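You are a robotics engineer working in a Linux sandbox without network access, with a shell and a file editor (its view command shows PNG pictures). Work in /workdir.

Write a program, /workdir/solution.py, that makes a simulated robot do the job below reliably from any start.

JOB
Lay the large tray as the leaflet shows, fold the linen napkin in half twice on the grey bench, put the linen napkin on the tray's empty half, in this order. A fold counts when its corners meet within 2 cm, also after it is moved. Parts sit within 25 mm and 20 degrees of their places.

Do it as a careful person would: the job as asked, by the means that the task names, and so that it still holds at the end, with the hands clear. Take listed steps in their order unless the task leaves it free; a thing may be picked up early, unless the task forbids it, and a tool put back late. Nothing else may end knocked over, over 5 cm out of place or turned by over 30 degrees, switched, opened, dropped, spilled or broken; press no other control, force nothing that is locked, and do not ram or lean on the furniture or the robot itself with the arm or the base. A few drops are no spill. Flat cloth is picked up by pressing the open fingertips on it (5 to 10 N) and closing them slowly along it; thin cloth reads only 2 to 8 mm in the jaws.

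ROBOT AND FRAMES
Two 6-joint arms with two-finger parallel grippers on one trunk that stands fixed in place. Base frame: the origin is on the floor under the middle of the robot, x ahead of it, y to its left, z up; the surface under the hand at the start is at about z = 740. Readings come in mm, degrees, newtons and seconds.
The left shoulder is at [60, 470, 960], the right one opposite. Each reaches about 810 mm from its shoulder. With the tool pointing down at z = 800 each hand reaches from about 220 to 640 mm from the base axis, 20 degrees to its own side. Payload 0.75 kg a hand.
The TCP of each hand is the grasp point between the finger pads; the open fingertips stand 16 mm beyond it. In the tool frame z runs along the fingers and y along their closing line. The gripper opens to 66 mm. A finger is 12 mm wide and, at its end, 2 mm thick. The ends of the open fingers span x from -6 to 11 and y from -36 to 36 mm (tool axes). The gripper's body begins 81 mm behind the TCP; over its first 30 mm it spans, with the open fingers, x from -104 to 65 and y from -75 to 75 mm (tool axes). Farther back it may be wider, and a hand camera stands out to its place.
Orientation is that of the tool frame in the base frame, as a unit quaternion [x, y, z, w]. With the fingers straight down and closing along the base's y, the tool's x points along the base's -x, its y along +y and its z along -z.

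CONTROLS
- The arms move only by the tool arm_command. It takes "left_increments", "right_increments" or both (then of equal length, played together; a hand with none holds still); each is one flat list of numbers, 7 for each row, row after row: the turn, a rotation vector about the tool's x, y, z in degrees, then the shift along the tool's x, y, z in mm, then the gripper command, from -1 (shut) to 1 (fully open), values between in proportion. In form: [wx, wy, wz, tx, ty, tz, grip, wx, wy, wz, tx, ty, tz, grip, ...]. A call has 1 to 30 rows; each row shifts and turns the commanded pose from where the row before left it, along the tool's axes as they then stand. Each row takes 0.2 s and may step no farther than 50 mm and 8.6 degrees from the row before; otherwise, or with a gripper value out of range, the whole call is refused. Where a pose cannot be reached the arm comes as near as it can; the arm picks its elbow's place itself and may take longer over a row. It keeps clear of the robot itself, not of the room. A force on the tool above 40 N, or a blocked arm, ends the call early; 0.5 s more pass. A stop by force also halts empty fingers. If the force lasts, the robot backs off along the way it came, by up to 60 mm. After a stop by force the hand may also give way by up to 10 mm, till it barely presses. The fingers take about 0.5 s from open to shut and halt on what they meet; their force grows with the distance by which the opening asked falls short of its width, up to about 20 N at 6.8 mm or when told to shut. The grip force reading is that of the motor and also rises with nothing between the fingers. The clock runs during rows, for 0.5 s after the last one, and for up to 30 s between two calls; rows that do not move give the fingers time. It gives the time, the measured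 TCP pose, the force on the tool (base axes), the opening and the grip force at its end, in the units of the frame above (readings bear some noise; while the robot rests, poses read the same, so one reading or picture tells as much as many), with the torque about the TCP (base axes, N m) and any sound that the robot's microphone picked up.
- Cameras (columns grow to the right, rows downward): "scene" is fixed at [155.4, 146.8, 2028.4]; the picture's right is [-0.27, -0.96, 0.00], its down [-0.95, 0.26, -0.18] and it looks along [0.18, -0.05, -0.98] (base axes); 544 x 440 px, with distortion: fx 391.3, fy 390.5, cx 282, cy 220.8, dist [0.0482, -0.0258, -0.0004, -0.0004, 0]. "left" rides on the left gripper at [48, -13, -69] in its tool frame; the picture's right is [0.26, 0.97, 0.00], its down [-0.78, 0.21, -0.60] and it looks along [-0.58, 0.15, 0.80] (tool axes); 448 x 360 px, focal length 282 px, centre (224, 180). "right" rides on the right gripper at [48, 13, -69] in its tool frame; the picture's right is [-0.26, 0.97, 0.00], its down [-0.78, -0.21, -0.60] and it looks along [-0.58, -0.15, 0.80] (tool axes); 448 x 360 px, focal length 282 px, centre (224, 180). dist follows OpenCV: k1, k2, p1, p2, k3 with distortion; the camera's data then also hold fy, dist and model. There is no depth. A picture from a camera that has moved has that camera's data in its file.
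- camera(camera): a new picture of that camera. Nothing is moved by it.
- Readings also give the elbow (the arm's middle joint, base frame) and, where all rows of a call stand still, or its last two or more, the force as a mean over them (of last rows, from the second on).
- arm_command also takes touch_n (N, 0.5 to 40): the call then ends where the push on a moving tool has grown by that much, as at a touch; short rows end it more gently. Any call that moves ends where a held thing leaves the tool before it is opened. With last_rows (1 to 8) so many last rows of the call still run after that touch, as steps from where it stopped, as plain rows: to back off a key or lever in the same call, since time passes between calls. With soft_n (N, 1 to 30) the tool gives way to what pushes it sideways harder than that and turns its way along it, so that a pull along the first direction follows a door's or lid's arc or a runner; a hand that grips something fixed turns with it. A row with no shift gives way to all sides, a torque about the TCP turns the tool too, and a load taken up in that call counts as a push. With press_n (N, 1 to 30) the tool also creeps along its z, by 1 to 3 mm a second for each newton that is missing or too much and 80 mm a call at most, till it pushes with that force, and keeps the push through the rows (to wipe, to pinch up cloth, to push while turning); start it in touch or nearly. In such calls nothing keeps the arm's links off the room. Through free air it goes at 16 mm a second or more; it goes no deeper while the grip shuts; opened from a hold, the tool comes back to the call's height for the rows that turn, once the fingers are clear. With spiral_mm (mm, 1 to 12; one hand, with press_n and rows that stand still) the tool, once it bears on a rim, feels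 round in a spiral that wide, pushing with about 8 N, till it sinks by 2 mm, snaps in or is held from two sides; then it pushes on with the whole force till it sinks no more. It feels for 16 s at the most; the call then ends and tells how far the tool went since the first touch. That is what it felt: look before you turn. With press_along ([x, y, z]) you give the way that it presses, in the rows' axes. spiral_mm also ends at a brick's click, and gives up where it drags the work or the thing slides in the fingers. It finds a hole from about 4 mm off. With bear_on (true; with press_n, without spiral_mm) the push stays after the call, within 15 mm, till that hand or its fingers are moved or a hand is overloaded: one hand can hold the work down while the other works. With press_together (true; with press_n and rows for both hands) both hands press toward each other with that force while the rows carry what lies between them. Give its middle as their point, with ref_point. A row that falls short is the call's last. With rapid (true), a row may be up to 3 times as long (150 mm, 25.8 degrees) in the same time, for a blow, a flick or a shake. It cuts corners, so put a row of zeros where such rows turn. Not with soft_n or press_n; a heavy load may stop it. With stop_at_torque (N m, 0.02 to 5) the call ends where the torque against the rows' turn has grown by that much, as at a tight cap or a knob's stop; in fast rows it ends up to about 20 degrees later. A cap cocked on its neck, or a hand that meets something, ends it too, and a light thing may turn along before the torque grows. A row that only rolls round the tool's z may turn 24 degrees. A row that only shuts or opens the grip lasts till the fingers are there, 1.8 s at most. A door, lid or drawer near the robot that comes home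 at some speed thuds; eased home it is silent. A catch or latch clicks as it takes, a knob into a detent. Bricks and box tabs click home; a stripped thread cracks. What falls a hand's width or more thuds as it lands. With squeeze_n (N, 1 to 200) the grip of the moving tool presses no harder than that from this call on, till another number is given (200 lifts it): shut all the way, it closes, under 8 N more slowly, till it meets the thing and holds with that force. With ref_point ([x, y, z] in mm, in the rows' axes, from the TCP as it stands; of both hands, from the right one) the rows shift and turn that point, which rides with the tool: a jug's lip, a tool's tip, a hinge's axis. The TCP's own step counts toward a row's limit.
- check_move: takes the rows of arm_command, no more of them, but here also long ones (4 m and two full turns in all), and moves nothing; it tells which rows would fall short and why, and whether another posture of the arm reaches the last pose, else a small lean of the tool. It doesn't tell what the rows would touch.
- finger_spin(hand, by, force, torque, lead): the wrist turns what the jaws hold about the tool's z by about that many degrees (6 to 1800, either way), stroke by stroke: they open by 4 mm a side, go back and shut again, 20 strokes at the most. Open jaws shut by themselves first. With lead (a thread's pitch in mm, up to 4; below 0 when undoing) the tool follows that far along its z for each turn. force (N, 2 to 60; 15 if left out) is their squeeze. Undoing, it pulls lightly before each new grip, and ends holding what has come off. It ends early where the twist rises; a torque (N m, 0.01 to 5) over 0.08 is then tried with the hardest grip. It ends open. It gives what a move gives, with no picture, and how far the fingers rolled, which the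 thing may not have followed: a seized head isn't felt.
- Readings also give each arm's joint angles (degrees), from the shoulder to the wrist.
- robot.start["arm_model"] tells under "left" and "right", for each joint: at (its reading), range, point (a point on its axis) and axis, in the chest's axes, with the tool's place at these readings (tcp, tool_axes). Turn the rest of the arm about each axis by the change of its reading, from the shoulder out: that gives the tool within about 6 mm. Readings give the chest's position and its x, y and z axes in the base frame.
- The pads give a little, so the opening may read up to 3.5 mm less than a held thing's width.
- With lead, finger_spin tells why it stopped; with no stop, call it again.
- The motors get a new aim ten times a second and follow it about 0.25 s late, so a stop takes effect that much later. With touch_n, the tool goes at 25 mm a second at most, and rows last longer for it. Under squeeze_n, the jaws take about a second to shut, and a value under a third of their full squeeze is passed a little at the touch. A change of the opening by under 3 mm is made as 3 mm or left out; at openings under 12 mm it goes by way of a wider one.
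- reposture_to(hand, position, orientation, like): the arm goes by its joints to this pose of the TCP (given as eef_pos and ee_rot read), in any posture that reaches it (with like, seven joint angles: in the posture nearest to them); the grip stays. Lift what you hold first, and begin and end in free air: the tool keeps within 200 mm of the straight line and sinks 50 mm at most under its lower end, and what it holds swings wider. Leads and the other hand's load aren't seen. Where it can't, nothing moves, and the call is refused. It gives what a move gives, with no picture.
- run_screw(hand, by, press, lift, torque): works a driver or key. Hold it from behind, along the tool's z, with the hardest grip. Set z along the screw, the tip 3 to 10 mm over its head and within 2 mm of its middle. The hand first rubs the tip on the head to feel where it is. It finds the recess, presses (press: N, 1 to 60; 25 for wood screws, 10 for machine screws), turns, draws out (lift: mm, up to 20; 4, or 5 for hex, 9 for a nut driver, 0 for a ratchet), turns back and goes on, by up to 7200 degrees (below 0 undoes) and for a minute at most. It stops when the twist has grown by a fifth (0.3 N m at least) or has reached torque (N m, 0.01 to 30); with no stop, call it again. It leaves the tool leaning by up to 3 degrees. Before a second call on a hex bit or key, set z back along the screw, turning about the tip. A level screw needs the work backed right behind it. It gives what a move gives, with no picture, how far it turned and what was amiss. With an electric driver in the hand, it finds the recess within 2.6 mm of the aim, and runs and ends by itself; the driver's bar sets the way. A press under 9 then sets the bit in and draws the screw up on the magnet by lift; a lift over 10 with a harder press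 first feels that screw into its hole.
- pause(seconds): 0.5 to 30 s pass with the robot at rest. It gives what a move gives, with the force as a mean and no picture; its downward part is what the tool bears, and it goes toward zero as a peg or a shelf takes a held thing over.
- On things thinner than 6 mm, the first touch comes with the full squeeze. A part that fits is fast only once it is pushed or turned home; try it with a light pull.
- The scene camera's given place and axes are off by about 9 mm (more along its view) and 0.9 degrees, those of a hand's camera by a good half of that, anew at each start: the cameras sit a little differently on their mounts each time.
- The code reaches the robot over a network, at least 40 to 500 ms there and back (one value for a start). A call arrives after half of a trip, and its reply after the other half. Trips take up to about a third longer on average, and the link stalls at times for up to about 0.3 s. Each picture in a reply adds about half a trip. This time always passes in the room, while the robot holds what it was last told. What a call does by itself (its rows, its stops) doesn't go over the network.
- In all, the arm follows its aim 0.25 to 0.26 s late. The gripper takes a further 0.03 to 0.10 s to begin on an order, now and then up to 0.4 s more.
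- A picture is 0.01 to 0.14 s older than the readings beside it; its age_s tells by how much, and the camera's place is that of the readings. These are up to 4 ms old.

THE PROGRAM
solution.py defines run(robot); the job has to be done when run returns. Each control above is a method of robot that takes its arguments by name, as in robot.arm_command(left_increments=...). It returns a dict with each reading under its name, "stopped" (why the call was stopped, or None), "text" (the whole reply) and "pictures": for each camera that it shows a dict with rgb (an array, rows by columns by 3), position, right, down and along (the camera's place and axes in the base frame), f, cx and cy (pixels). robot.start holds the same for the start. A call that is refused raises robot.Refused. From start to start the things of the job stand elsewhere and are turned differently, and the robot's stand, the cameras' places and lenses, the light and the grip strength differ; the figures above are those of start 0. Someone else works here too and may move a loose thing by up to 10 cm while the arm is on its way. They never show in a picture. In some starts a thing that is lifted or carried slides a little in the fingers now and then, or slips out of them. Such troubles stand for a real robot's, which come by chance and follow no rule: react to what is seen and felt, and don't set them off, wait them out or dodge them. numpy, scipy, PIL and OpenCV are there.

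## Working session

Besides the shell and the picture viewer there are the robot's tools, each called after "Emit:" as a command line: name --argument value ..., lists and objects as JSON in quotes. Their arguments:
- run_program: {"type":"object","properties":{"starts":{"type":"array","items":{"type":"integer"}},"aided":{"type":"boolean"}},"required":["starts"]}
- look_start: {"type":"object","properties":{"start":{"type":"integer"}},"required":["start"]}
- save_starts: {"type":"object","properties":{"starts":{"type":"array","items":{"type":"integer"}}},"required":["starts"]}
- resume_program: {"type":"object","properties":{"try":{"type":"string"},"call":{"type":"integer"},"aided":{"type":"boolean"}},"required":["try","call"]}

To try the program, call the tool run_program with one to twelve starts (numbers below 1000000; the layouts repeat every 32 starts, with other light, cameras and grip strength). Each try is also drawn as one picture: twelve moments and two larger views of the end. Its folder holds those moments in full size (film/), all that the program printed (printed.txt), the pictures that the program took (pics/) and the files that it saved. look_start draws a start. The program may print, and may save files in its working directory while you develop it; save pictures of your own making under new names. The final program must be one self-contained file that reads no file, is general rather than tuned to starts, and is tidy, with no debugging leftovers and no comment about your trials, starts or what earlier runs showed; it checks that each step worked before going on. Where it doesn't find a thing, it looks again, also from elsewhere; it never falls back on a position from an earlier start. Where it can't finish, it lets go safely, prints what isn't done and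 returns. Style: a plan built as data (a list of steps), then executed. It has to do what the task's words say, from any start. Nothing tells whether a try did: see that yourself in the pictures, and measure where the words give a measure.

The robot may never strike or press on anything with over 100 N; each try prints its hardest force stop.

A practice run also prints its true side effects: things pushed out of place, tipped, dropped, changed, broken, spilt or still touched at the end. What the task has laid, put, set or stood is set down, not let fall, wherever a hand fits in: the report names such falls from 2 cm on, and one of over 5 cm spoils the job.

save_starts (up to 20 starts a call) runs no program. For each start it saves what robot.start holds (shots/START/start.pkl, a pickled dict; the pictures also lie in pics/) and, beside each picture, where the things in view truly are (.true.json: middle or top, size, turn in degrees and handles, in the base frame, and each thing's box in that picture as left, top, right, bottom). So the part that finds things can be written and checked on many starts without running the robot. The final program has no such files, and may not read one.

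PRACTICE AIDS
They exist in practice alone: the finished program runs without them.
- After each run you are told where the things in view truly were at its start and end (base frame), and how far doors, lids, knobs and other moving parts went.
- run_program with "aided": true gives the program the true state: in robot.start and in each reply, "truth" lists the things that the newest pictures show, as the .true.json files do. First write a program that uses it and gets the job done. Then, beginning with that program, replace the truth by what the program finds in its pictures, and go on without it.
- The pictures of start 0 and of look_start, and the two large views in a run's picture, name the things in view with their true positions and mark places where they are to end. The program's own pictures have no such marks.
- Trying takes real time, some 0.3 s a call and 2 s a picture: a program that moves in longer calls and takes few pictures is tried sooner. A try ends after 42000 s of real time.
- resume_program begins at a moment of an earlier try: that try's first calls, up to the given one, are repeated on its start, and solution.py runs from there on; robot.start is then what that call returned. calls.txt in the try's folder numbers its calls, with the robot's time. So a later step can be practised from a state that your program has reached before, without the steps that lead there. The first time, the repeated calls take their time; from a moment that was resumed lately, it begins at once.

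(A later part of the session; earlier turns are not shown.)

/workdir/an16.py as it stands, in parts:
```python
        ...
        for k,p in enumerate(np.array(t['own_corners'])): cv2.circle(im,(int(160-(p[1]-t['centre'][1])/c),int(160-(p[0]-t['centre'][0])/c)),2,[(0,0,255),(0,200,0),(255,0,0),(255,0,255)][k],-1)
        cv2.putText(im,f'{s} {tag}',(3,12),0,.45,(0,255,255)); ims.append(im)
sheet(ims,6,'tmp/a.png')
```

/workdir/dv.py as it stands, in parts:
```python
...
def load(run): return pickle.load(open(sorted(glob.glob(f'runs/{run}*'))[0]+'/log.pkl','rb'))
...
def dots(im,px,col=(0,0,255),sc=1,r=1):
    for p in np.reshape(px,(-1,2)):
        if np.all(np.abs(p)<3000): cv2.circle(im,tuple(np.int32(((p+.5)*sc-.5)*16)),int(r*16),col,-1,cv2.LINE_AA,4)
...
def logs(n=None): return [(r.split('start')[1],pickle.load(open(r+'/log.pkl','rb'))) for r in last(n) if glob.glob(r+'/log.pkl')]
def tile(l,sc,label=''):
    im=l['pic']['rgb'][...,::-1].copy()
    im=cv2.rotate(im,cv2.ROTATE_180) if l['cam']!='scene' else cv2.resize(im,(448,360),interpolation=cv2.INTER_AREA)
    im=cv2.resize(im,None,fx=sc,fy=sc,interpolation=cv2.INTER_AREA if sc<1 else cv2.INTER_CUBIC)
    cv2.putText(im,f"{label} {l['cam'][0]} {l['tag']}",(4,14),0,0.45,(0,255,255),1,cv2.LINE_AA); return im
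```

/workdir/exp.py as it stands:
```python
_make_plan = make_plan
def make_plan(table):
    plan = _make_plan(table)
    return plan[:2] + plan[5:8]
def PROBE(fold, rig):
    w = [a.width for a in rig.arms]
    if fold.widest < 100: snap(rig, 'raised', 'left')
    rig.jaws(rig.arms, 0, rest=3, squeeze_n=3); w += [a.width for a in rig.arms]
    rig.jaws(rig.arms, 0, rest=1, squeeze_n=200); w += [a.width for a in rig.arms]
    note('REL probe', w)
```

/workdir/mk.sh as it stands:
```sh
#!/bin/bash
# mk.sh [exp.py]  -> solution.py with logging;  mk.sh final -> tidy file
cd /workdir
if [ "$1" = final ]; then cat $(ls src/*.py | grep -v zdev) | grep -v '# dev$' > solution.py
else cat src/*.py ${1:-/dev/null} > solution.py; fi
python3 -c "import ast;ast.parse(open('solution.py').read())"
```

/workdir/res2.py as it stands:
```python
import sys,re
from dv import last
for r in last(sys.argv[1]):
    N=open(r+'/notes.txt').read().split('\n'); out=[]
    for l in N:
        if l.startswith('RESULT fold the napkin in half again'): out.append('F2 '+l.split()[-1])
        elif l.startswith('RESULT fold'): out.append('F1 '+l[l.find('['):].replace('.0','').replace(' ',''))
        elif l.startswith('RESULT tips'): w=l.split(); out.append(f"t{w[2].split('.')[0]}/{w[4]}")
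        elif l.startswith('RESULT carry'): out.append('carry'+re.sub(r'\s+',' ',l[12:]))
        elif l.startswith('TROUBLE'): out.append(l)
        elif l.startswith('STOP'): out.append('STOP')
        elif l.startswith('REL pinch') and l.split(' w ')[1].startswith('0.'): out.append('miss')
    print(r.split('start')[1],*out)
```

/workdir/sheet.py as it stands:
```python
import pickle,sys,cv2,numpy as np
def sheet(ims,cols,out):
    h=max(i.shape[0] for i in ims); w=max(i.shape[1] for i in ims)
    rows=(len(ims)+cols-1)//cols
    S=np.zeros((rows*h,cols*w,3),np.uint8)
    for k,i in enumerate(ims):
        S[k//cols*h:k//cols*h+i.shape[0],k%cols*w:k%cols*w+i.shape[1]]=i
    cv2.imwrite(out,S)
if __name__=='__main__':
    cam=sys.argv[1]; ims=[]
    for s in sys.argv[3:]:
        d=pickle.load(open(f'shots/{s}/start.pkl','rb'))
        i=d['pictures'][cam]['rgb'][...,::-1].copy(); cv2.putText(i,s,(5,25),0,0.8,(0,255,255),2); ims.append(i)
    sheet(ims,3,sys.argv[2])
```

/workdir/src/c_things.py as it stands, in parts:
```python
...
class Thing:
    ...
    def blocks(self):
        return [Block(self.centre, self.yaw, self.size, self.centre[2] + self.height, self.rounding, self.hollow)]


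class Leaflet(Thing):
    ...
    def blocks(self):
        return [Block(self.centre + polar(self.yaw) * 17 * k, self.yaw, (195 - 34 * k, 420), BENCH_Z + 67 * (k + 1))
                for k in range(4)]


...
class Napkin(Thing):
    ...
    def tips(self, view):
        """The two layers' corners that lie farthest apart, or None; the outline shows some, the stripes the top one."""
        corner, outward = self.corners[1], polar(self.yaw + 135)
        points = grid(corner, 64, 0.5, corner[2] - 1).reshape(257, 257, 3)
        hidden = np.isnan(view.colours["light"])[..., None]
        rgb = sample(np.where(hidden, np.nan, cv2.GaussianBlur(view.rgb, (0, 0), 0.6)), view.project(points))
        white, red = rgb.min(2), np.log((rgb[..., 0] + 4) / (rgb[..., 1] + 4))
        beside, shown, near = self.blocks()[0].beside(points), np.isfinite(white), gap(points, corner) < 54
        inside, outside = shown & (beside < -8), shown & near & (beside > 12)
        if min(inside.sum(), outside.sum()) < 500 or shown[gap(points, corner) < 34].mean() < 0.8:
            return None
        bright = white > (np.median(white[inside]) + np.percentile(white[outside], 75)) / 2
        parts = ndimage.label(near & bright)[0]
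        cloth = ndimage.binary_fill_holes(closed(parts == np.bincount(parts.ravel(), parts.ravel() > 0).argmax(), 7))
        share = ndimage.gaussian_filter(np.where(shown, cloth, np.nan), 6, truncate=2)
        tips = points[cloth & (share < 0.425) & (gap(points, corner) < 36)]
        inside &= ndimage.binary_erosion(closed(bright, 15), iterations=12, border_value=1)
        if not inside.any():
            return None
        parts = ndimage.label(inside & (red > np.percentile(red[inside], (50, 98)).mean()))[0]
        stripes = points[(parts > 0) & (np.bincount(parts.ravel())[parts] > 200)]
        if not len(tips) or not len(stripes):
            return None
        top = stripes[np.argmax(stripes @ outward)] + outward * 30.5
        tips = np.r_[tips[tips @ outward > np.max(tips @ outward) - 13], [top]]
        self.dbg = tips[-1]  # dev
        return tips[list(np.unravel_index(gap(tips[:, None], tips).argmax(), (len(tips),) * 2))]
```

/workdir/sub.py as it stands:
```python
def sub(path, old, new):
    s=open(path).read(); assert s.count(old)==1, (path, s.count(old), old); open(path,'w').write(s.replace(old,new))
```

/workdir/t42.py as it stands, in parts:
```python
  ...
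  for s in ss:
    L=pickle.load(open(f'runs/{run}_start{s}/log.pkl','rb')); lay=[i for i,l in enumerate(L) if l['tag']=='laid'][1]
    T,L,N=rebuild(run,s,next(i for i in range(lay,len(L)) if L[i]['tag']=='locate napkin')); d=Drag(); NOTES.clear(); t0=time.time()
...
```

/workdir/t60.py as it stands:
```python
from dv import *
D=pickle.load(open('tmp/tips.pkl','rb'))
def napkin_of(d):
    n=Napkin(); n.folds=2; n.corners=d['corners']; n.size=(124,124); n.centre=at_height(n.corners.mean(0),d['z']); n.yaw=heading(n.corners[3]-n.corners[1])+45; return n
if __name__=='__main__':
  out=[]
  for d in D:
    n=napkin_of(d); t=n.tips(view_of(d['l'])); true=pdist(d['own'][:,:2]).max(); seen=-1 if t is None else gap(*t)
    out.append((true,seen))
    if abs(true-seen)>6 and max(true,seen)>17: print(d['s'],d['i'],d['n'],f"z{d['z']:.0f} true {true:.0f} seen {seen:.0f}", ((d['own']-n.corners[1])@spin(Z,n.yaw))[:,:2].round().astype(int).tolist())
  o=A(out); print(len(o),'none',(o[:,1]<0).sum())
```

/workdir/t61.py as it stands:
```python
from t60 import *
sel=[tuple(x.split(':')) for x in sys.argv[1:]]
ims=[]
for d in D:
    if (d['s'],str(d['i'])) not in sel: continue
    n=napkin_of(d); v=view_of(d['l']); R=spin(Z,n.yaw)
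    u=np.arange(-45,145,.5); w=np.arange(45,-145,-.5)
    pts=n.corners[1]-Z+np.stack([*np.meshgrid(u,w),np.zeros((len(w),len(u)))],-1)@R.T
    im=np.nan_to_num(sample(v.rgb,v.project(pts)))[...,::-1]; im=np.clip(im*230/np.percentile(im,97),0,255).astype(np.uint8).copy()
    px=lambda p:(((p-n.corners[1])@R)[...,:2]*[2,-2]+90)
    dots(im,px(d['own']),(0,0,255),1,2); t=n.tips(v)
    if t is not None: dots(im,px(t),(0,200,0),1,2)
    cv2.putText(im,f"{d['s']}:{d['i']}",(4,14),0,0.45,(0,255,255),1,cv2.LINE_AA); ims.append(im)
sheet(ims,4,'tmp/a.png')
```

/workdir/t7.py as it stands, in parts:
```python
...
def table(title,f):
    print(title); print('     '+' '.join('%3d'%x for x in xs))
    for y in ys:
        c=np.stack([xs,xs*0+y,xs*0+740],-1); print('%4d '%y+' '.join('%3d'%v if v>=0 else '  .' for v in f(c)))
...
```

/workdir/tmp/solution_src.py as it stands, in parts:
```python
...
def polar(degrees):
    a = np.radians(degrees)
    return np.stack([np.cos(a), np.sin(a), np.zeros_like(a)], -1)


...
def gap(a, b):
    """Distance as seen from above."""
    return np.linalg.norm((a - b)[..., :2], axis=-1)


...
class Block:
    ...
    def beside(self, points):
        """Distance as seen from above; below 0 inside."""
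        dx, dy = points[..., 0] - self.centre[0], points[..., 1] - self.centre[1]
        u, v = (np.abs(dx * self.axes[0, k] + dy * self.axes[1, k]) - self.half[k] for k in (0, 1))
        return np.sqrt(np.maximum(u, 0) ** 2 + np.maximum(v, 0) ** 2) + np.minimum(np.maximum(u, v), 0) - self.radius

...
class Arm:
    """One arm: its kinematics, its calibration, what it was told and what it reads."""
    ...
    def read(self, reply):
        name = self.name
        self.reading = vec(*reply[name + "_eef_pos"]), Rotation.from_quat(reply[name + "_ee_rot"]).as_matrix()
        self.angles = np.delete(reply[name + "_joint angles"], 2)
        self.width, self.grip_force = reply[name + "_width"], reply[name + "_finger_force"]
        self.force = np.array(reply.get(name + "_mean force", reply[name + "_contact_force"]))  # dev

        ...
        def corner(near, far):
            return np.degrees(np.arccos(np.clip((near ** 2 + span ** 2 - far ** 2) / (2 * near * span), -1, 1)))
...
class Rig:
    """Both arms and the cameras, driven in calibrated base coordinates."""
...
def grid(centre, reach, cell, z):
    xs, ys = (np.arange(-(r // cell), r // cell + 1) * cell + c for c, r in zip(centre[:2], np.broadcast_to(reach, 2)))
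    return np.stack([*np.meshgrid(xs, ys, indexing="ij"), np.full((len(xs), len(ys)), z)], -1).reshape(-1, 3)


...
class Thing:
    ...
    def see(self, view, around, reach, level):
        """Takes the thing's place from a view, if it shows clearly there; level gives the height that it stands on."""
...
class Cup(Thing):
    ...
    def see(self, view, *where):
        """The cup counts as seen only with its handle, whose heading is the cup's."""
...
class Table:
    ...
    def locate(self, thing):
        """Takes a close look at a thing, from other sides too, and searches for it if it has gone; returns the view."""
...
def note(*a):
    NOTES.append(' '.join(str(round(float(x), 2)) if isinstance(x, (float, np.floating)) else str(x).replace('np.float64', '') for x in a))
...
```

View /workdir/tmp/a.png

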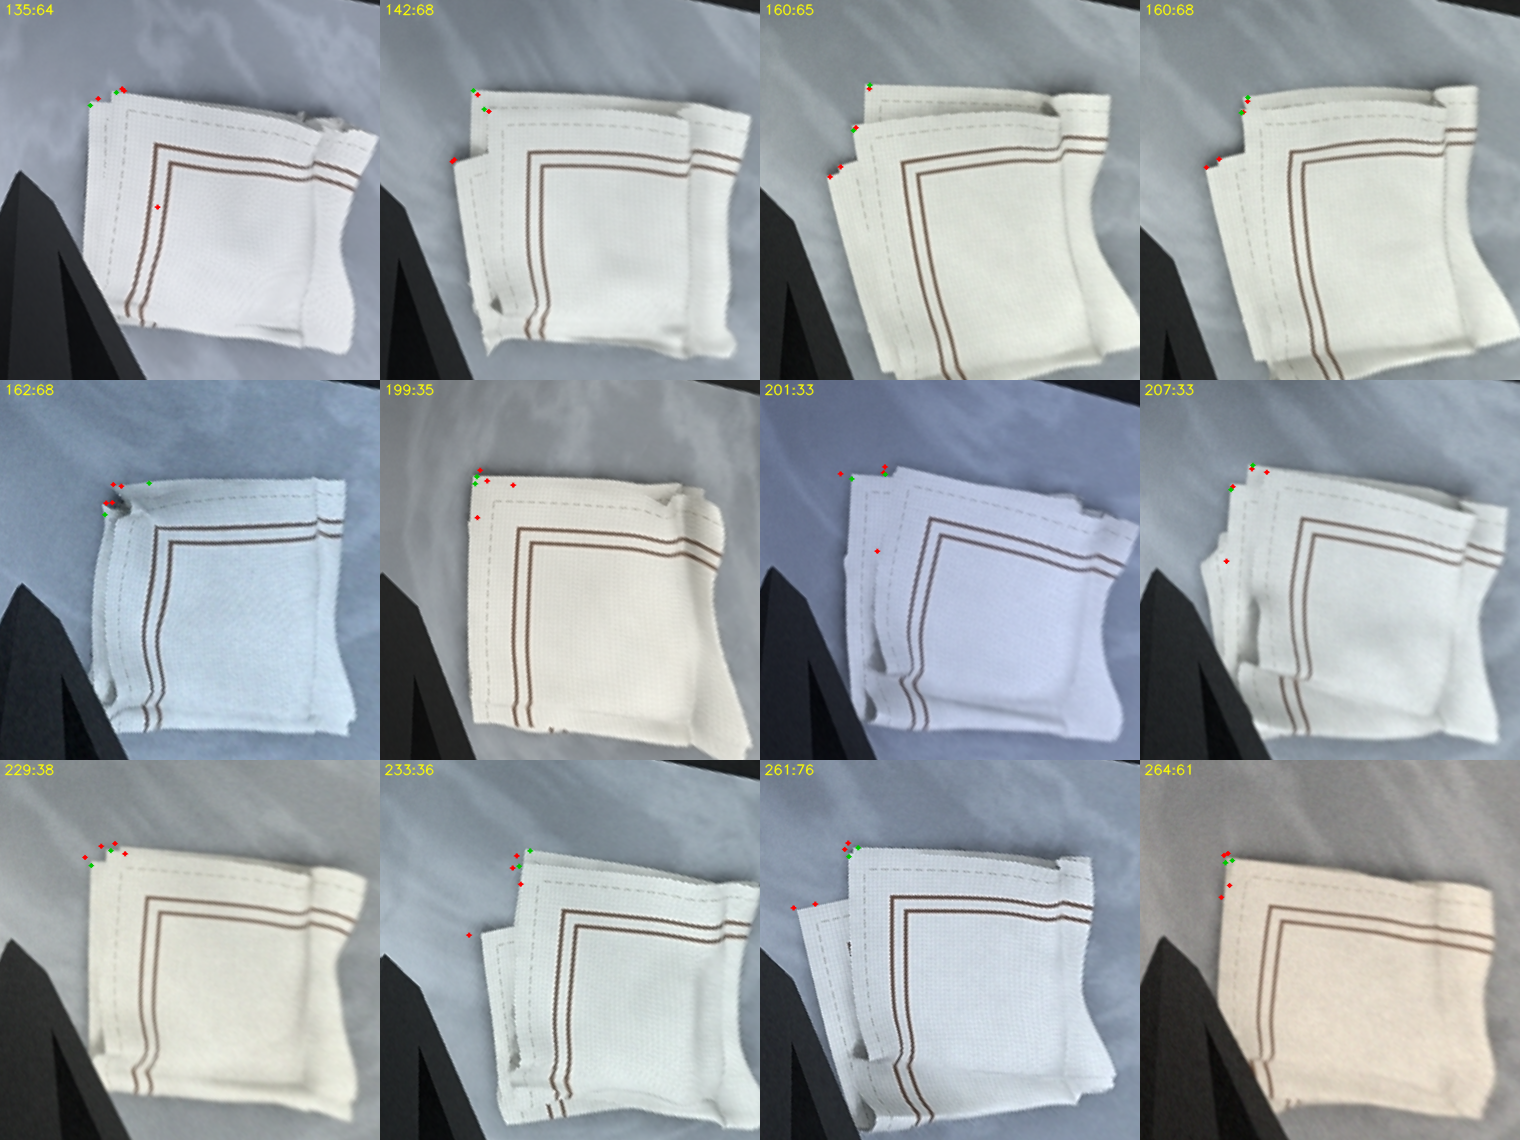

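```bash
cd /workdir && cp -r src src_041 && python3 - <<'E'
from sub import sub
f='src/c_things.py'
sub(f,"points = grid(corner, 64, 0.5, corner[2] - 1).reshape(257, 257, 3)","points = grid(corner, 76, 0.5, corner[2] - 1).reshape(305, 305, 3)")
sub(f,"beside, shown, near = self.blocks()[0].beside(points), np.isfinite(white), gap(points, corner) < 54\n        inside, outside = shown & (beside < -8), shown & near & (beside > 12)\n        if min(inside.sum(), outside.sum()) < 500 or shown[gap(points, corner) < 34].mean() < 0.8:",
"beside, shown, away = self.blocks()[0].beside(points), np.isfinite(white), gap(points, corner)\n        inside, outside = shown & (beside < -8) & (away < 75), shown & (beside > 12) & (away < 54)\n        if min(inside.sum(), outside.sum()) < 500 or shown[away < 34].mean() < 0.8:")
sub(f,"parts = ndimage.label(near & bright)[0]","parts = ndimage.label(bright & (away < 72))[0]")
sub(f,"tips = points[cloth & (share < 0.425) & (gap(points, corner) < 36)]","tips, sharp = points[cloth & (share < 0.425) & (away < 36)], points[cloth & (share < 0.36) & (away < 58)]")
sub(f,"tips = np.r_[tips[tips @ outward > np.max(tips @ outward) - 13], [top]]","tips = np.r_[tips[tips @ outward > np.max(tips @ outward) - 13], sharp, [top]]")
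E
python3 t60.py
```

```text
0 35 0 z740 true 142 seen 4 [[-1, -1], [11, -89], [79, 35], [86, 31]]
0 46 1 z748 true 179 seen -1 [[-36, -97], [-8, -181], [2, -1], [8, -7]]
0 48 2 z748 true 179 seen -1 [[-36, -98], [-5, -181], [-2, -1], [5, -7]]
0 50 3 z748 true 179 seen -1 [[-38, -96], [-12, -180], [1, -1], [8, -7]]
0 52 4 z748 true 179 seen -1 [[-38, -96], [-11, -180], [1, -1], [8, -7]]
0 54 5 z748 true 179 seen -1 [[-37, -96], [-9, -180], [1, -1], [8, -7]]
1 42 3 z740 true 7 seen 25 [[8, -3], [3, -9], [8, -4], [6, -7]]
1 45 4 z740 true 14 seen 24 [[14, -3], [9, -8], [15, 4], [11, -9]]
2 51 4 z748 true 16 seen 23 [[-5, -10], [-1, -4], [0, -9], [-7, -19]]
3 36 1 z740 true 11 seen 19 [[7, -10], [12, -16], [12, -11], [3, -16]]
5 42 1 z748 true 24 seen -1 [[17, 4], [5, -17], [8, -3], [10, -10]]
6 35 0 z740 true 17 seen 33 [[-3, -10], [0, -16], [12, -3], [4, -8]]
11 51 3 z748 true 19 seen 7 [[4, 3], [3, -16], [1, -8], [4, -3]]
12 33 0 z740 true 21 seen 39 [[7, -13], [0, -19], [17, -7], [3, -16]]
12 36 1 z740 true 19 seen -1 [[9, -15], [4, -23], [11, -5], [8, -16]]
12 39 2 z740 true 11 seen 27 [[8, -11], [8, -15], [13, -5], [14, -12]]
12 62 7 z748 true 19 seen 10 [[10, -1], [14, -14], [10, 5], [16, -7]]
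43 34 0 z740 true 47 seen -1 [[32, -4], [27, -26], [5, -42], [8, -33]]
43 39 2 z740 true 23 seen 32 [[14, 15], [13, -1], [3, -5], [3, -2]]
43 55 6 z748 true 11 seen 19 [[0, -10], [9, -11], [-2, -12], [-3, -9]]
43 58 7 z748 true 11 seen 18 [[6, -4], [8, -11], [-1, -12], [1, -7]]
100 69 1 z748 true 20 seen -1 [[-3, -12], [-1, -4], [3, -9], [-1, -24]]
104 59 0 z740 true 24 seen -1 [[10, 2], [3, -20], [4, -21], [1, -16]]
104 68 1 z748 true 33 seen -1 [[19, 4], [6, -27], [11, -26], [11, -17]]
128 76 2 z748 true 13 seen 36 [[9, -1], [4, -9], [-1, -10], [3, -9]]
132 59 0 z740 true 13 seen 57 [[2, -18], [6, -14], [9, -7], [12, -11]]
134 68 1 z748 true 17 seen 10 [[1, -21], [-3, -10], [0, -4], [8, -11]]
135 64 0 z740 true 62 seen 15 [[4, -4], [34, -58], [17, 0], [16, 1]]
135 71 1 z748 true 61 seen 19 [[7, 0], [42, -49], [21, 8], [11, 1]]
135 74 2 z748 true 59 seen 8 [[13, 3], [39, -50], [16, 4], [16, 3]]
142 68 0 z740 true 36 seen 27 [[4, -2], [9, -10], [-9, -36], [-8, -35]]
142 77 1 z748 true 41 seen 13 [[0, -4], [4, -19], [-7, -44], [-6, -38]]
162 68 1 z740 true 11 seen 28 [[11, -7], [15, -8], [11, -16], [8, -16]]
162 71 2 z740 true 13 seen 33 [[11, -4], [17, -16], [14, -15], [15, -10]]
164 71 1 z748 true 17 seen 10 [[-2, -13], [0, -6], [9, -3], [5, -20]]
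167 69 0 z740 true 11 seen 52 [[7, 2], [6, 1], [17, 1], [15, -2]]
174 75 2 z748 true 19 seen -1 [[13, 0], [6, -8], [4, -10], [10, -18]]
193 36 1 z740 true 17 seen 45 [[13, -8], [4, -3], [19, -11], [14, -17]]
199 35 0 z740 true 24 seen 4 [[5, 0], [3, -24], [21, -7], [8, -5]]
201 33 0 z740 true 43 seen 24 [[17, -1], [17, 2], [-5, -2], [13, -40]]
201 36 1 z740 true 42 seen 17 [[11, 0], [13, 5], [0, -1], [10, -38]]
207 33 0 z740 true 49 seen 16 [[11, 1], [18, -1], [1, -8], [-2, -45]]
207 36 1 z740 true 44 seen 37 [[11, -4], [18, -3], [5, -5], [-1, -43]]
229 38 0 z740 true 20 seen 12 [[12, 3], [5, 2], [-3, -3], [17, -2]]
261 85 1 z748 true 47 seen 84 [[8, 3], [-1, -10], [-16, -36], [-6, -30]]
263 71 2 z748 true 18 seen 9 [[7, -3], [6, -4], [19, -1], [3, -9]]
264 61 0 z740 true 22 seen 4 [[0, -17], [-1, -1], [-3, -2], [-5, -23]]
265 66 0 z740 true 8 seen 28 [[-2, -2], [0, -10], [-1, -8], [3, -7]]
184 none 29
```

```bash
cd /workdir && python3 - <<'E'
from sub import sub
sub('src/c_things.py',"        self.dbg = tips[-1]  # dev\n","        self.dbg = points[cloth & ~ndimage.binary_erosion(cloth)]  # dev\n")
sub('t61.py',"    if t is not None: dots(im,px(t),(0,200,0),1,2)","    if t is not None: dots(im,px(n.dbg),(255,0,0),1,.5); dots(im,px(t),(0,200,0),1,3)")
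E
python3 t61.py 6:35 12:33 128:76 132:59 162:71 167:69 193:36 201:33 261:85 265:66 142:68 142:77
```

```text
(no output)
```

View /workdir/tmp/a.png

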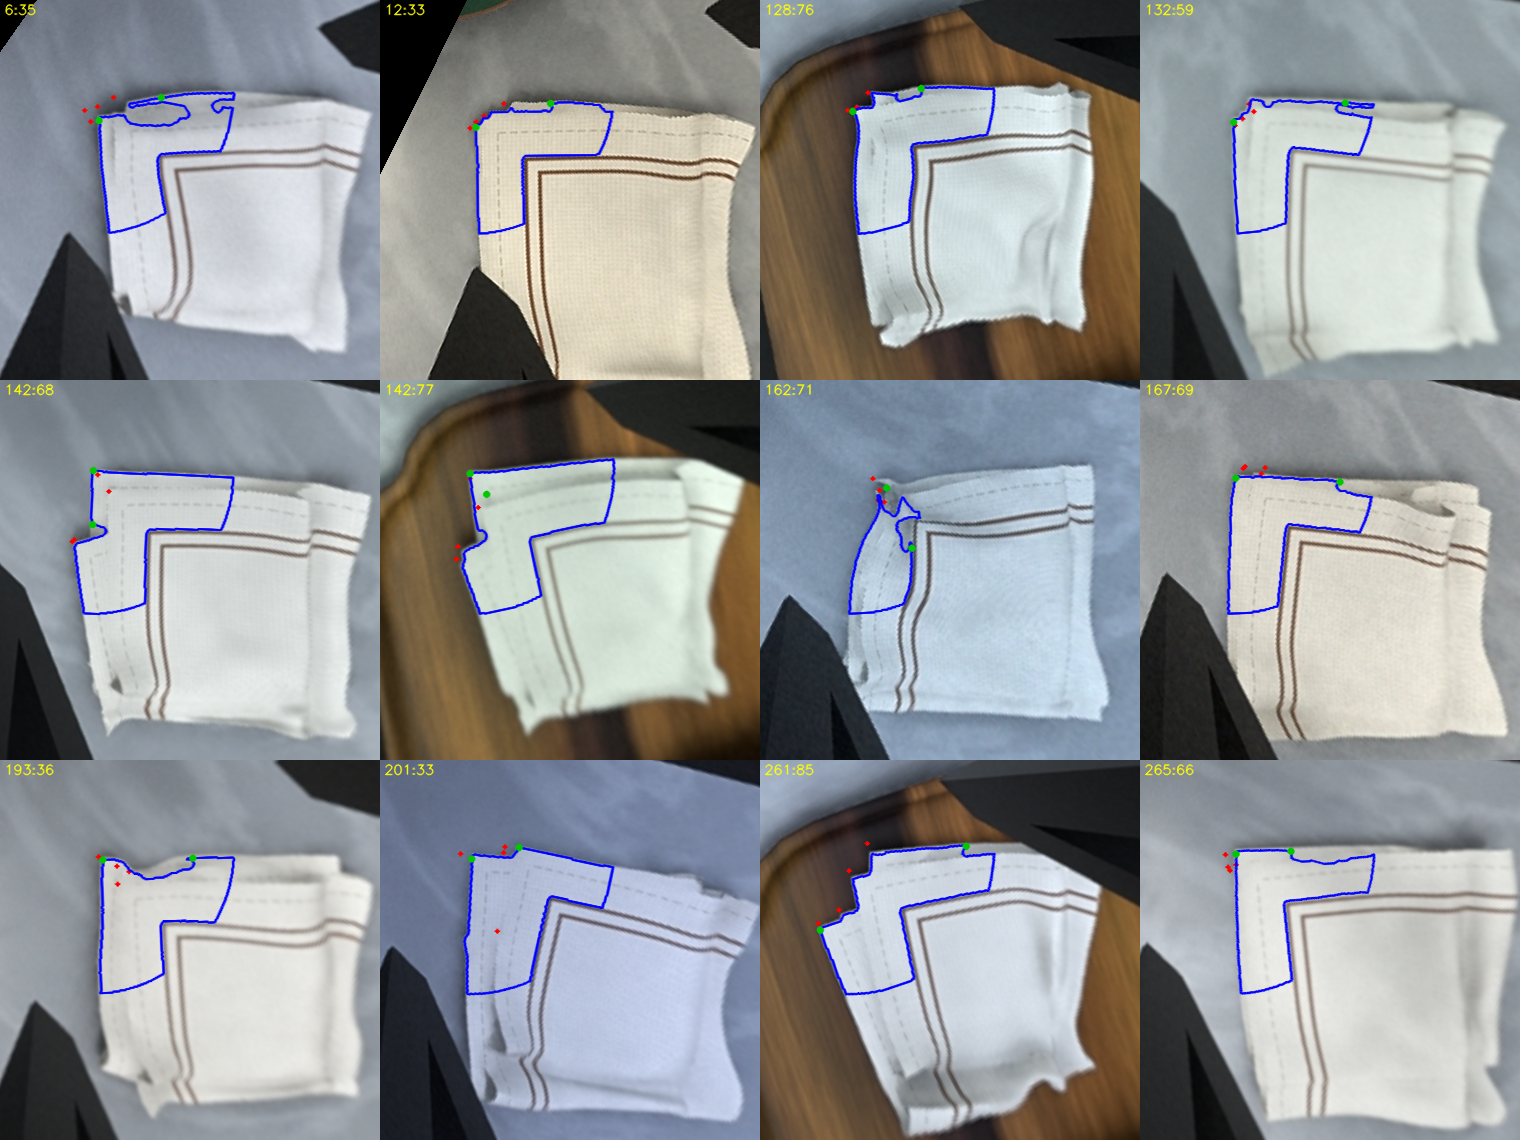

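```bash
cd /workdir && python3 - <<'E'
from sub import sub
f='src/c_things.py'
sub(f,"        tips, sharp = points[cloth & (share < 0.425) & (away < 36)], points[cloth & (share < 0.36) & (away < 58)]\n",
"""        tips, ahead = points[cloth & (share < 0.425) & (away < 36)], np.where(cloth, points @ outward, -np.inf)
        on_free_edge = cloth & (share < 0.46) & (away < 60) & ((points - corner) @ polar(self.yaw) < 12)
        strays = points[on_free_edge & (ahead == ndimage.maximum_filter(ahead, 19))]
""")
sub(f,"sharp, [top]]","strays, [top]]")
E
python3 t60.py | grep -v -E "^0 "
```

```text
1 42 3 z740 true 7 seen 25 [[8, -3], [3, -9], [8, -4], [6, -7]]
1 45 4 z740 true 14 seen 24 [[14, -3], [9, -8], [15, 4], [11, -9]]
2 51 4 z748 true 16 seen 23 [[-5, -10], [-1, -4], [0, -9], [-7, -19]]
3 36 1 z740 true 11 seen 19 [[7, -10], [12, -16], [12, -11], [3, -16]]
5 42 1 z748 true 24 seen -1 [[17, 4], [5, -17], [8, -3], [10, -10]]
6 35 0 z740 true 17 seen 30 [[-3, -10], [0, -16], [12, -3], [4, -8]]
11 51 3 z748 true 19 seen 7 [[4, 3], [3, -16], [1, -8], [4, -3]]
12 36 1 z740 true 19 seen -1 [[9, -15], [4, -23], [11, -5], [8, -16]]
12 39 2 z740 true 11 seen 27 [[8, -11], [8, -15], [13, -5], [14, -12]]
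12 62 7 z748 true 19 seen 10 [[10, -1], [14, -14], [10, 5], [16, -7]]
43 34 0 z740 true 47 seen -1 [[32, -4], [27, -26], [5, -42], [8, -33]]
43 36 1 z740 true 47 seen 26 [[30, 26], [23, 5], [-2, -8], [3, 1]]
43 39 2 z740 true 23 seen 32 [[14, 15], [13, -1], [3, -5], [3, -2]]
43 55 6 z748 true 11 seen 19 [[0, -10], [9, -11], [-2, -12], [-3, -9]]
43 58 7 z748 true 11 seen 18 [[6, -4], [8, -11], [-1, -12], [1, -7]]
100 69 1 z748 true 20 seen -1 [[-3, -12], [-1, -4], [3, -9], [-1, -24]]
104 59 0 z740 true 24 seen -1 [[10, 2], [3, -20], [4, -21], [1, -16]]
104 68 1 z748 true 33 seen -1 [[19, 4], [6, -27], [11, -26], [11, -17]]
134 68 1 z748 true 17 seen 10 [[1, -21], [-3, -10], [0, -4], [8, -11]]
135 64 0 z740 true 62 seen 15 [[4, -4], [34, -58], [17, 0], [16, 1]]
135 71 1 z748 true 61 seen 19 [[7, 0], [42, -49], [21, 8], [11, 1]]
135 74 2 z748 true 59 seen 8 [[13, 3], [39, -50], [16, 4], [16, 3]]
162 68 1 z740 true 11 seen 28 [[11, -7], [15, -8], [11, -16], [8, -16]]
164 71 1 z748 true 17 seen 10 [[-2, -13], [0, -6], [9, -3], [5, -20]]
174 75 2 z748 true 19 seen -1 [[13, 0], [6, -8], [4, -10], [10, -18]]
199 35 0 z740 true 24 seen 4 [[5, 0], [3, -24], [21, -7], [8, -5]]
201 33 0 z740 true 43 seen 17 [[17, -1], [17, 2], [-5, -2], [13, -40]]
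201 36 1 z740 true 42 seen 52 [[11, 0], [13, 5], [0, -1], [10, -38]]
207 33 0 z740 true 49 seen 55 [[11, 1], [18, -1], [1, -8], [-2, -45]]
207 36 1 z740 true 44 seen 51 [[11, -4], [18, -3], [5, -5], [-1, -43]]
229 38 0 z740 true 20 seen 12 [[12, 3], [5, 2], [-3, -3], [17, -2]]
261 85 1 z748 true 47 seen 37 [[8, 3], [-1, -10], [-16, -36], [-6, -30]]
263 71 2 z748 true 18 seen 9 [[7, -3], [6, -4], [19, -1], [3, -9]]
264 61 0 z740 true 22 seen 4 [[0, -17], [-1, -1], [-3, -2], [-5, -23]]
184 none 29
```

```bash
cd /workdir && cat > mkres.py <<'E'
# mkres.py <first step index> run:start:tag[:k] ...  -> expres.py, prints the call numbers to resume at
from dv import *
import base64,re,zlib
def nums(s): return [float(x) for x in re.findall(r'-?\d+\.?\d*',s)]
first,last_=map(int,sys.argv[1].split(':')); S={}
for a in sys.argv[2:]:
    run,s,step=a.split(':'); r=f'runs/{run}_start{s}'
    L=pickle.load(open(r+'/log.pkl','rb')); N=open(r+'/notes.txt').read().split('\n')
    name={'F1':'RESULT fold the napkin in half ','F2':'RESULT fold the napkin in half again'}[step]
    k=next(k for k,l in enumerate(N) if l.startswith(name))
    i=int([l for l in N[:k] if l.startswith('pic ')][-1].split()[1]); see=nums([l for l in N[:k] if l.startswith('see napkin')][-1])
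    calls=[l.split() for l in open(r+'/calls.txt')]; cam=[c for c in calls if c[3]=='camera'][i]; prev=[c for c in calls if int(c[0])<int(cam[0]) and c[3]=='arm_command'][-1]
    key=tuple(np.round(L[i]['arms']['right']['reading'][0]).tolist())
    S[key]=dict(arms=L[i]['arms'],scene=L[i]['scene_error'],centre=A(see[1:4]),yaw=see[4],folds=int(step[1]))
    print(f'{run}_start{s}',prev[0],prev[1])
open('expres.py','w').write(f'''
import base64,zlib
STATE=pickle.loads(zlib.decompress(base64.b64decode({base64.b64encode(zlib.compress(pickle.dumps(S)))!r})))
def _init(self, robot):
    self.robot=robot; p=A(robot.start['right_eef_pos']); st=self.st=STATE[min(STATE,key=lambda k:np.linalg.norm(A(k)-p))]
    self.left,self.right=Arm.__new__(Arm),Arm.__new__(Arm); self.left.__dict__.update(st['arms']['left']); self.right.__dict__.update(st['arms']['right'])
    self.arms=self.left,self.right; self.scene_error=st['scene']; self.reply=robot.start
Rig.__init__=_init
def begin(table):
    st,n=table.rig.st,table.napkin; n.centre,n.yaw,n.folds=st['centre'],st['yaw'],st['folds']; n.size=n.sizes[n.folds][0]; note('VARIANT',{{}})
_make_plan=make_plan
def make_plan(table):
    plan=_make_plan(table)
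    return plan[1:2]+[('relocate',lambda t:t.locate(t.napkin))]+plan[{first}:{last_}]
''')
E
python3 mkres.py 7:10 041:261:F2 040:233:F2 039:207:F2 037:142:F2 038:160:F2 && ./mk.sh expres.py
```

```text
041_start261 222 465.3
040_start233 92 212.3
039_start207 84 195.2
037_start142 196 421.6
038_start160 192 504.1
```

Emit:
resume_program --try "041_start261" --call 222 --aided true

```text
start 261: the program ran to its end; ended at 606 s after 73 calls; force stops 0; side effects: none; picture: runs/042_start261/film.png
truly, at the start (base frame, mm): green saucer middle [366.0, 334.0, 751.0], turned 16.0 degrees; green cup middle [634.0, 200.0, 771.0], turned 46.0 degrees; sugar sachet middle [581.0, -113.0, 781.0], turned -66.0 degrees; linen napkin middle [400.0, 0.0, 740.0], its own corners [[255.0, 135.0, 740.0], [265.0, -145.0, 740.0], [545.0, -135.0, 740.0], [535.0, 145.0, 740.0]], 100% lying open; grey bench top [560.0, -100.0, 740.0], turned -90.0 degrees; tray's empty half top [390.0, -282.0, 748.0], turned -90.0 degrees; microwave timer dial middle [550.0, 877.0, 1007.0], turned to 0.0 degrees (shut 0.0, open 300.0); large wooden tray middle [390.0, -365.0, 748.0], turned -90.0 degrees; sugar holder middle [581.0, -113.0, 752.0], turned -66.0 degrees
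truly, at the end (base frame, mm): green saucer middle [430.0, -451.0, 759.0], turned 16.0 degrees; green cup middle [417.0, -455.0, 786.0], turned -177.0 degrees; sugar sachet middle [308.0, -450.0, 750.0], turned -1.0 degrees; linen napkin middle [403.0, -293.0, 754.0], its own corners [[353.0, -234.0, 748.0], [344.0, -238.0, 764.0], [344.0, -239.0, 748.0], [351.0, -248.0, 748.0]], 16% lying open; grey bench top [560.0, -100.0, 740.0], turned -90.0 degrees; tray's empty half top [390.0, -282.0, 748.0], turned -90.0 degrees; large wooden tray middle [390.0, -365.0, 748.0], turned -90.0 degrees
truly, parts that move: microwave timer dial turns from 0 (shut) to 300 (open) degrees: 0 at the start, 0 to 0 on the way, 0 at the end
```

Emit:
resume_program --try "040_start233" --call 92 --aided true

```text
start 233: the program ran to its end; ended at 348 s after 74 calls; force stops 0; side effects: none; picture: runs/043_start233/film.png
truly, at the start (base frame, mm): green saucer middle [356.0, 323.0, 751.0], turned -86.0 degrees; green cup middle [665.0, 180.0, 771.0], turned -74.0 degrees; sugar sachet middle [629.0, -223.0, 781.0], turned -75.0 degrees; linen napkin middle [442.0, 42.0, 740.0], its own corners [[290.0, 168.0, 740.0], [316.0, -110.0, 740.0], [594.0, -84.0, 740.0], [568.0, 194.0, 740.0]], 100% lying open; grey bench top [610.0, -50.0, 740.0], turned -90.0 degrees; tray's empty half top [440.0, -232.0, 748.0], turned -90.0 degrees; brass finial middle [400.0, -1040.0, 775.0], turned -90.0 degrees; brass finial middle [450.0, -1040.0, 775.0], turned -90.0 degrees; dark post middle [450.0, -1090.0, 830.0], turned -90.0 degrees
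truly, at the end (base frame, mm): green saucer middle [356.0, 323.0, 751.0], turned -86.0 degrees; green cup middle [665.0, 180.0, 771.0], turned -74.0 degrees; sugar sachet middle [629.0, -223.0, 781.0], turned -75.0 degrees; linen napkin middle [459.0, -243.0, 754.0], its own corners [[397.0, -207.0, 748.0], [410.0, -219.0, 767.0], [403.0, -215.0, 756.0], [399.0, -215.0, 756.0]], 12% lying open; grey bench top [610.0, -50.0, 740.0], turned -90.0 degrees; tray's empty half top [440.0, -232.0, 748.0], turned -90.0 degrees; large wooden tray middle [440.0, -315.0, 748.0], turned -90.0 degrees
```

Emit:
resume_program --try "039_start207" --call 84 --aided true

```text
start 207: the program ran to its end; ended at 340 s after 77 calls; force stops 0; side effects: none; picture: runs/044_start207/film.png
truly, at the start (base frame, mm): green saucer middle [417.0, 281.0, 751.0], turned 174.0 degrees; green cup middle [701.0, 188.0, 771.0], turned 86.0 degrees; sugar sachet middle [622.0, -116.0, 781.0], turned -87.0 degrees; linen napkin middle [450.0, 50.0, 740.0], its own corners [[305.0, 185.0, 740.0], [315.0, -95.0, 740.0], [595.0, -85.0, 740.0], [585.0, 195.0, 740.0]], 100% lying open; grey bench top [610.0, -50.0, 740.0], turned -90.0 degrees; tray's empty half top [440.0, -232.0, 748.0], turned -90.0 degrees; brass finial middle [400.0, -1040.0, 775.0], turned -90.0 degrees; brass finial middle [450.0, -1040.0, 775.0], turned -90.0 degrees; dark post middle [450.0, -1090.0, 830.0], turned -90.0 degrees
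truly, at the end (base frame, mm): green saucer middle [417.0, 281.0, 751.0], turned 174.0 degrees; green cup middle [701.0, 188.0, 771.0], turned 86.0 degrees; sugar sachet middle [622.0, -116.0, 781.0], turned -87.0 degrees; linen napkin middle [453.0, -233.0, 754.0], its own corners [[403.0, -184.0, 748.0], [404.0, -177.0, 751.0], [399.0, -185.0, 753.0], [406.0, -199.0, 748.0]], 14% lying open; grey bench top [610.0, -50.0, 740.0], turned -90.0 degrees; tray's empty half top [440.0, -232.0, 748.0], turned -90.0 degrees; large wooden tray middle [440.0, -315.0, 748.0], turned -90.0 degrees
The napkin's corners are not seen to meet.
```

Emit:
resume_program --try "037_start142" --call 196 --aided true

```text
start 142: the program ran to its end; ended at 575 s after 86 calls; force stops 0; side effects: none; picture: runs/045_start142/film.png
truly, at the start (base frame, mm): green saucer middle [417.0, 218.0, 751.0], turned -5.0 degrees; green cup middle [601.0, 197.0, 771.0], turned 30.0 degrees; sugar sachet middle [579.0, -360.0, 781.0], turned -71.0 degrees; linen napkin middle [375.0, -53.0, 740.0], its own corners [[245.0, 97.0, 740.0], [225.0, -183.0, 740.0], [505.0, -203.0, 740.0], [525.0, 77.0, 740.0]], 100% lying open; grey bench top [560.0, -150.0, 740.0], turned -90.0 degrees; tray's empty half top [390.0, -332.0, 748.0], turned -90.0 degrees; large wooden tray middle [390.0, -415.0, 748.0], turned -90.0 degrees; sugar holder middle [579.0, -360.0, 752.0], turned -71.0 degrees
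truly, at the end (base frame, mm): green saucer middle [425.0, -496.0, 759.0], turned -2.0 degrees; green cup middle [407.0, -502.0, 786.0], turned -170.0 degrees; sugar sachet middle [306.0, -501.0, 750.0], turned 0.0 degrees; linen napkin middle [391.0, -340.0, 754.0], its own corners [[332.0, -288.0, 758.0], [345.0, -301.0, 757.0], [329.0, -301.0, 757.0], [332.0, -298.0, 752.0]], 15% lying open; grey bench top [560.0, -150.0, 740.0], turned -90.0 degrees; tray's empty half top [390.0, -332.0, 748.0], turned -90.0 degrees; large wooden tray middle [390.0, -415.0, 748.0], turned -90.0 degrees
```

```bash
cd /workdir; for r in 042 043 044 045; do python3 res2.py $r; done; python3 - <<'E'
from dv import *
ims=[]
for run in ('042','043','044','045'):
  for s,L in logs(run):
    t=[i for i,l in enumerate(L) if l['tag']=='tips']
    row=[tile(L[i],.75,f'{s}:{i}') for i in (t[:4]+[t[-1]]*5)[:5]]
    ims+=row
sheet(ims,5,'tmp/a.png')
E
```

```text
261 t41/42 t22/21 t17/19 carry [ -2. -13.1 0. ] -4.59 t22/20 t13/20
233 t48/46 t30/15 t21/17 t5/18 carry [ -0.5 -12.3 0. ] 11.93 t10/26
207 t54/49 t36/32 t24/24 t60/22 carry [5.1 0.4 0. ] -4.41 t12/22
142 t39/37 t28/26 t21/21 t16/19 carry [-10.7 -5.4 0. ] -0.36 t23/22 t16/18
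```

View /workdir/tmp/a.png

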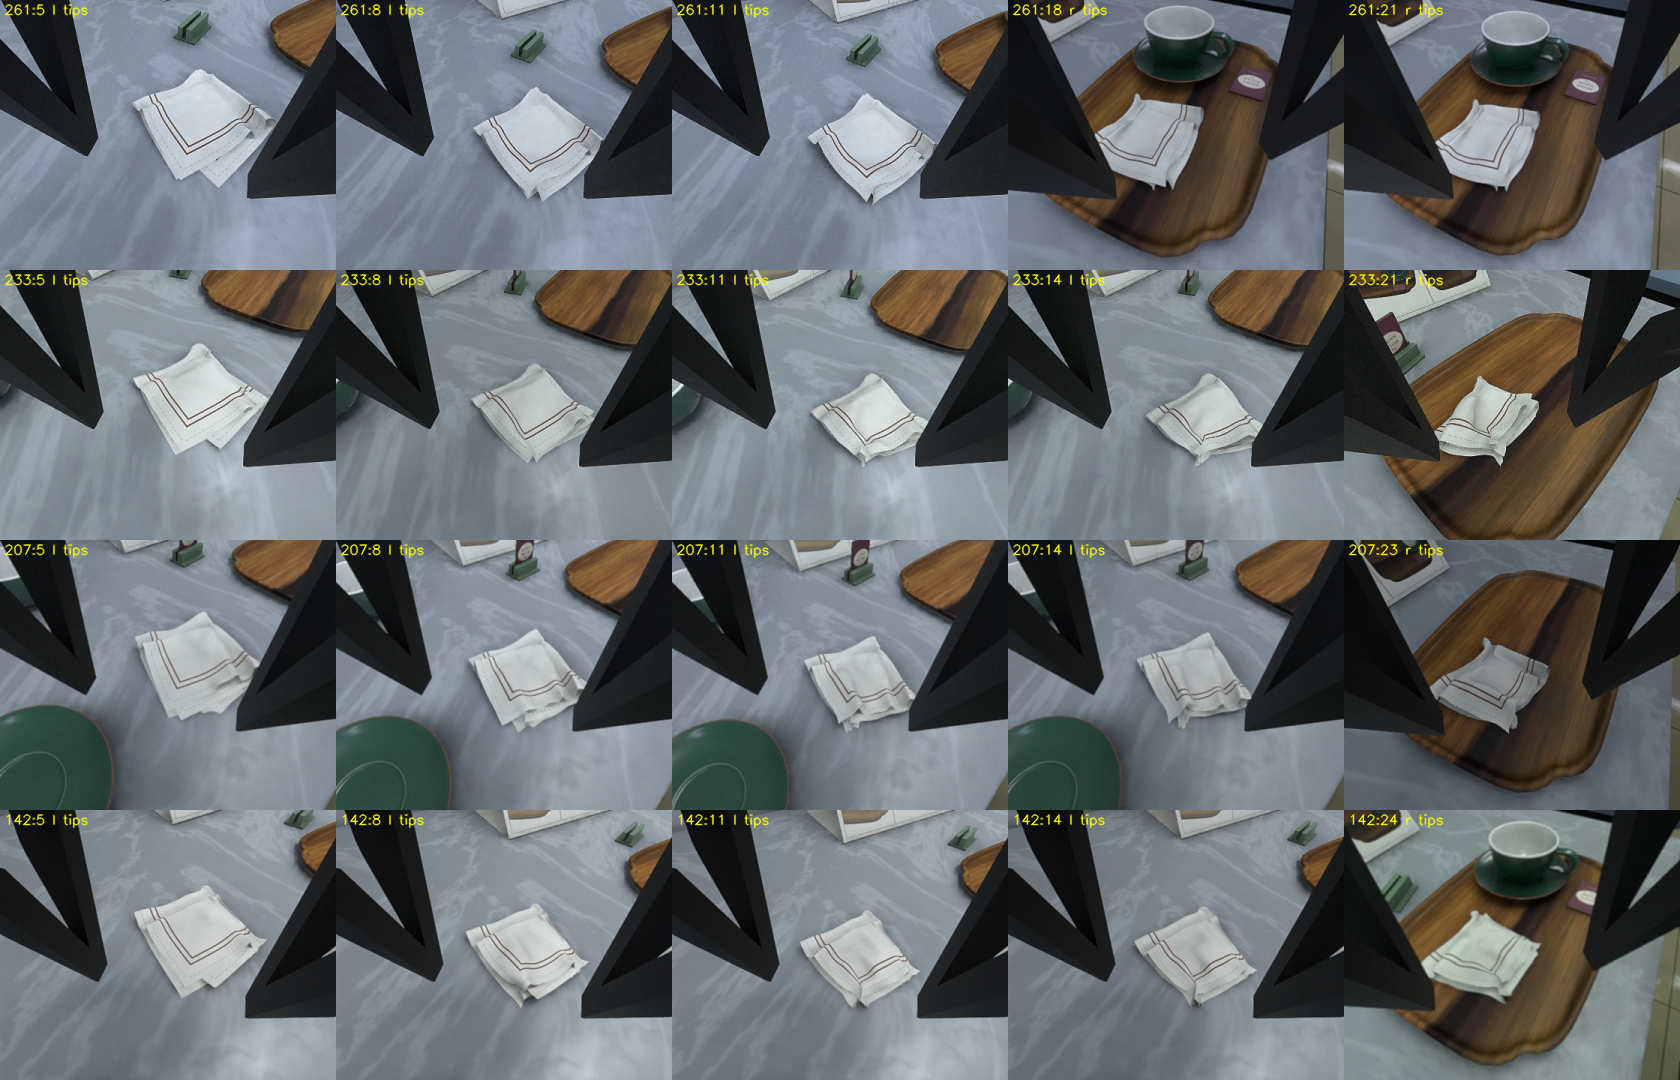

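```bash
cd /workdir; cat > t62.py <<'E'
from dv import *
sel=[x.split(':') for x in sys.argv[2:]]; tags=sys.argv[1].split(',')
ims=[]
for run,s in sel:
    L=pickle.load(open(f'runs/{run}_start{s}/log.pkl','rb')); laid=[i for i,l in enumerate(L) if l['tag']=='laid'][1]
    for tag in tags:
        i=max(k for k in range(laid) if L[k]['tag']==tag and L[k]['cam']=='left')
        im=tile(L[i],2)[330:630,290:590].copy() if tag!='hang' else tile(L[i],2)[400:700,290:590].copy()
        cv2.putText(im,f'{s} {tag}',(4,14),0,0.5,(0,255,255),1,cv2.LINE_AA); ims.append(np.clip(im*1.3,0,255).astype(np.uint8))
sheet(ims,6,'tmp/a.png')
E
python3 t62.py pinch,hang 041:261 040:233 039:207 039:201 037:142 038:160 037:135 039:206 039:193 041:262 041:265 041:267
```

```text
Traceback (most recent call last):
  File "/workdir/t62.py", line 7, in <module>
    i=max(k for k in range(laid) if L[k]['tag']==tag and L[k]['cam']=='left')
ValueError: max() iterable argument is empty
```

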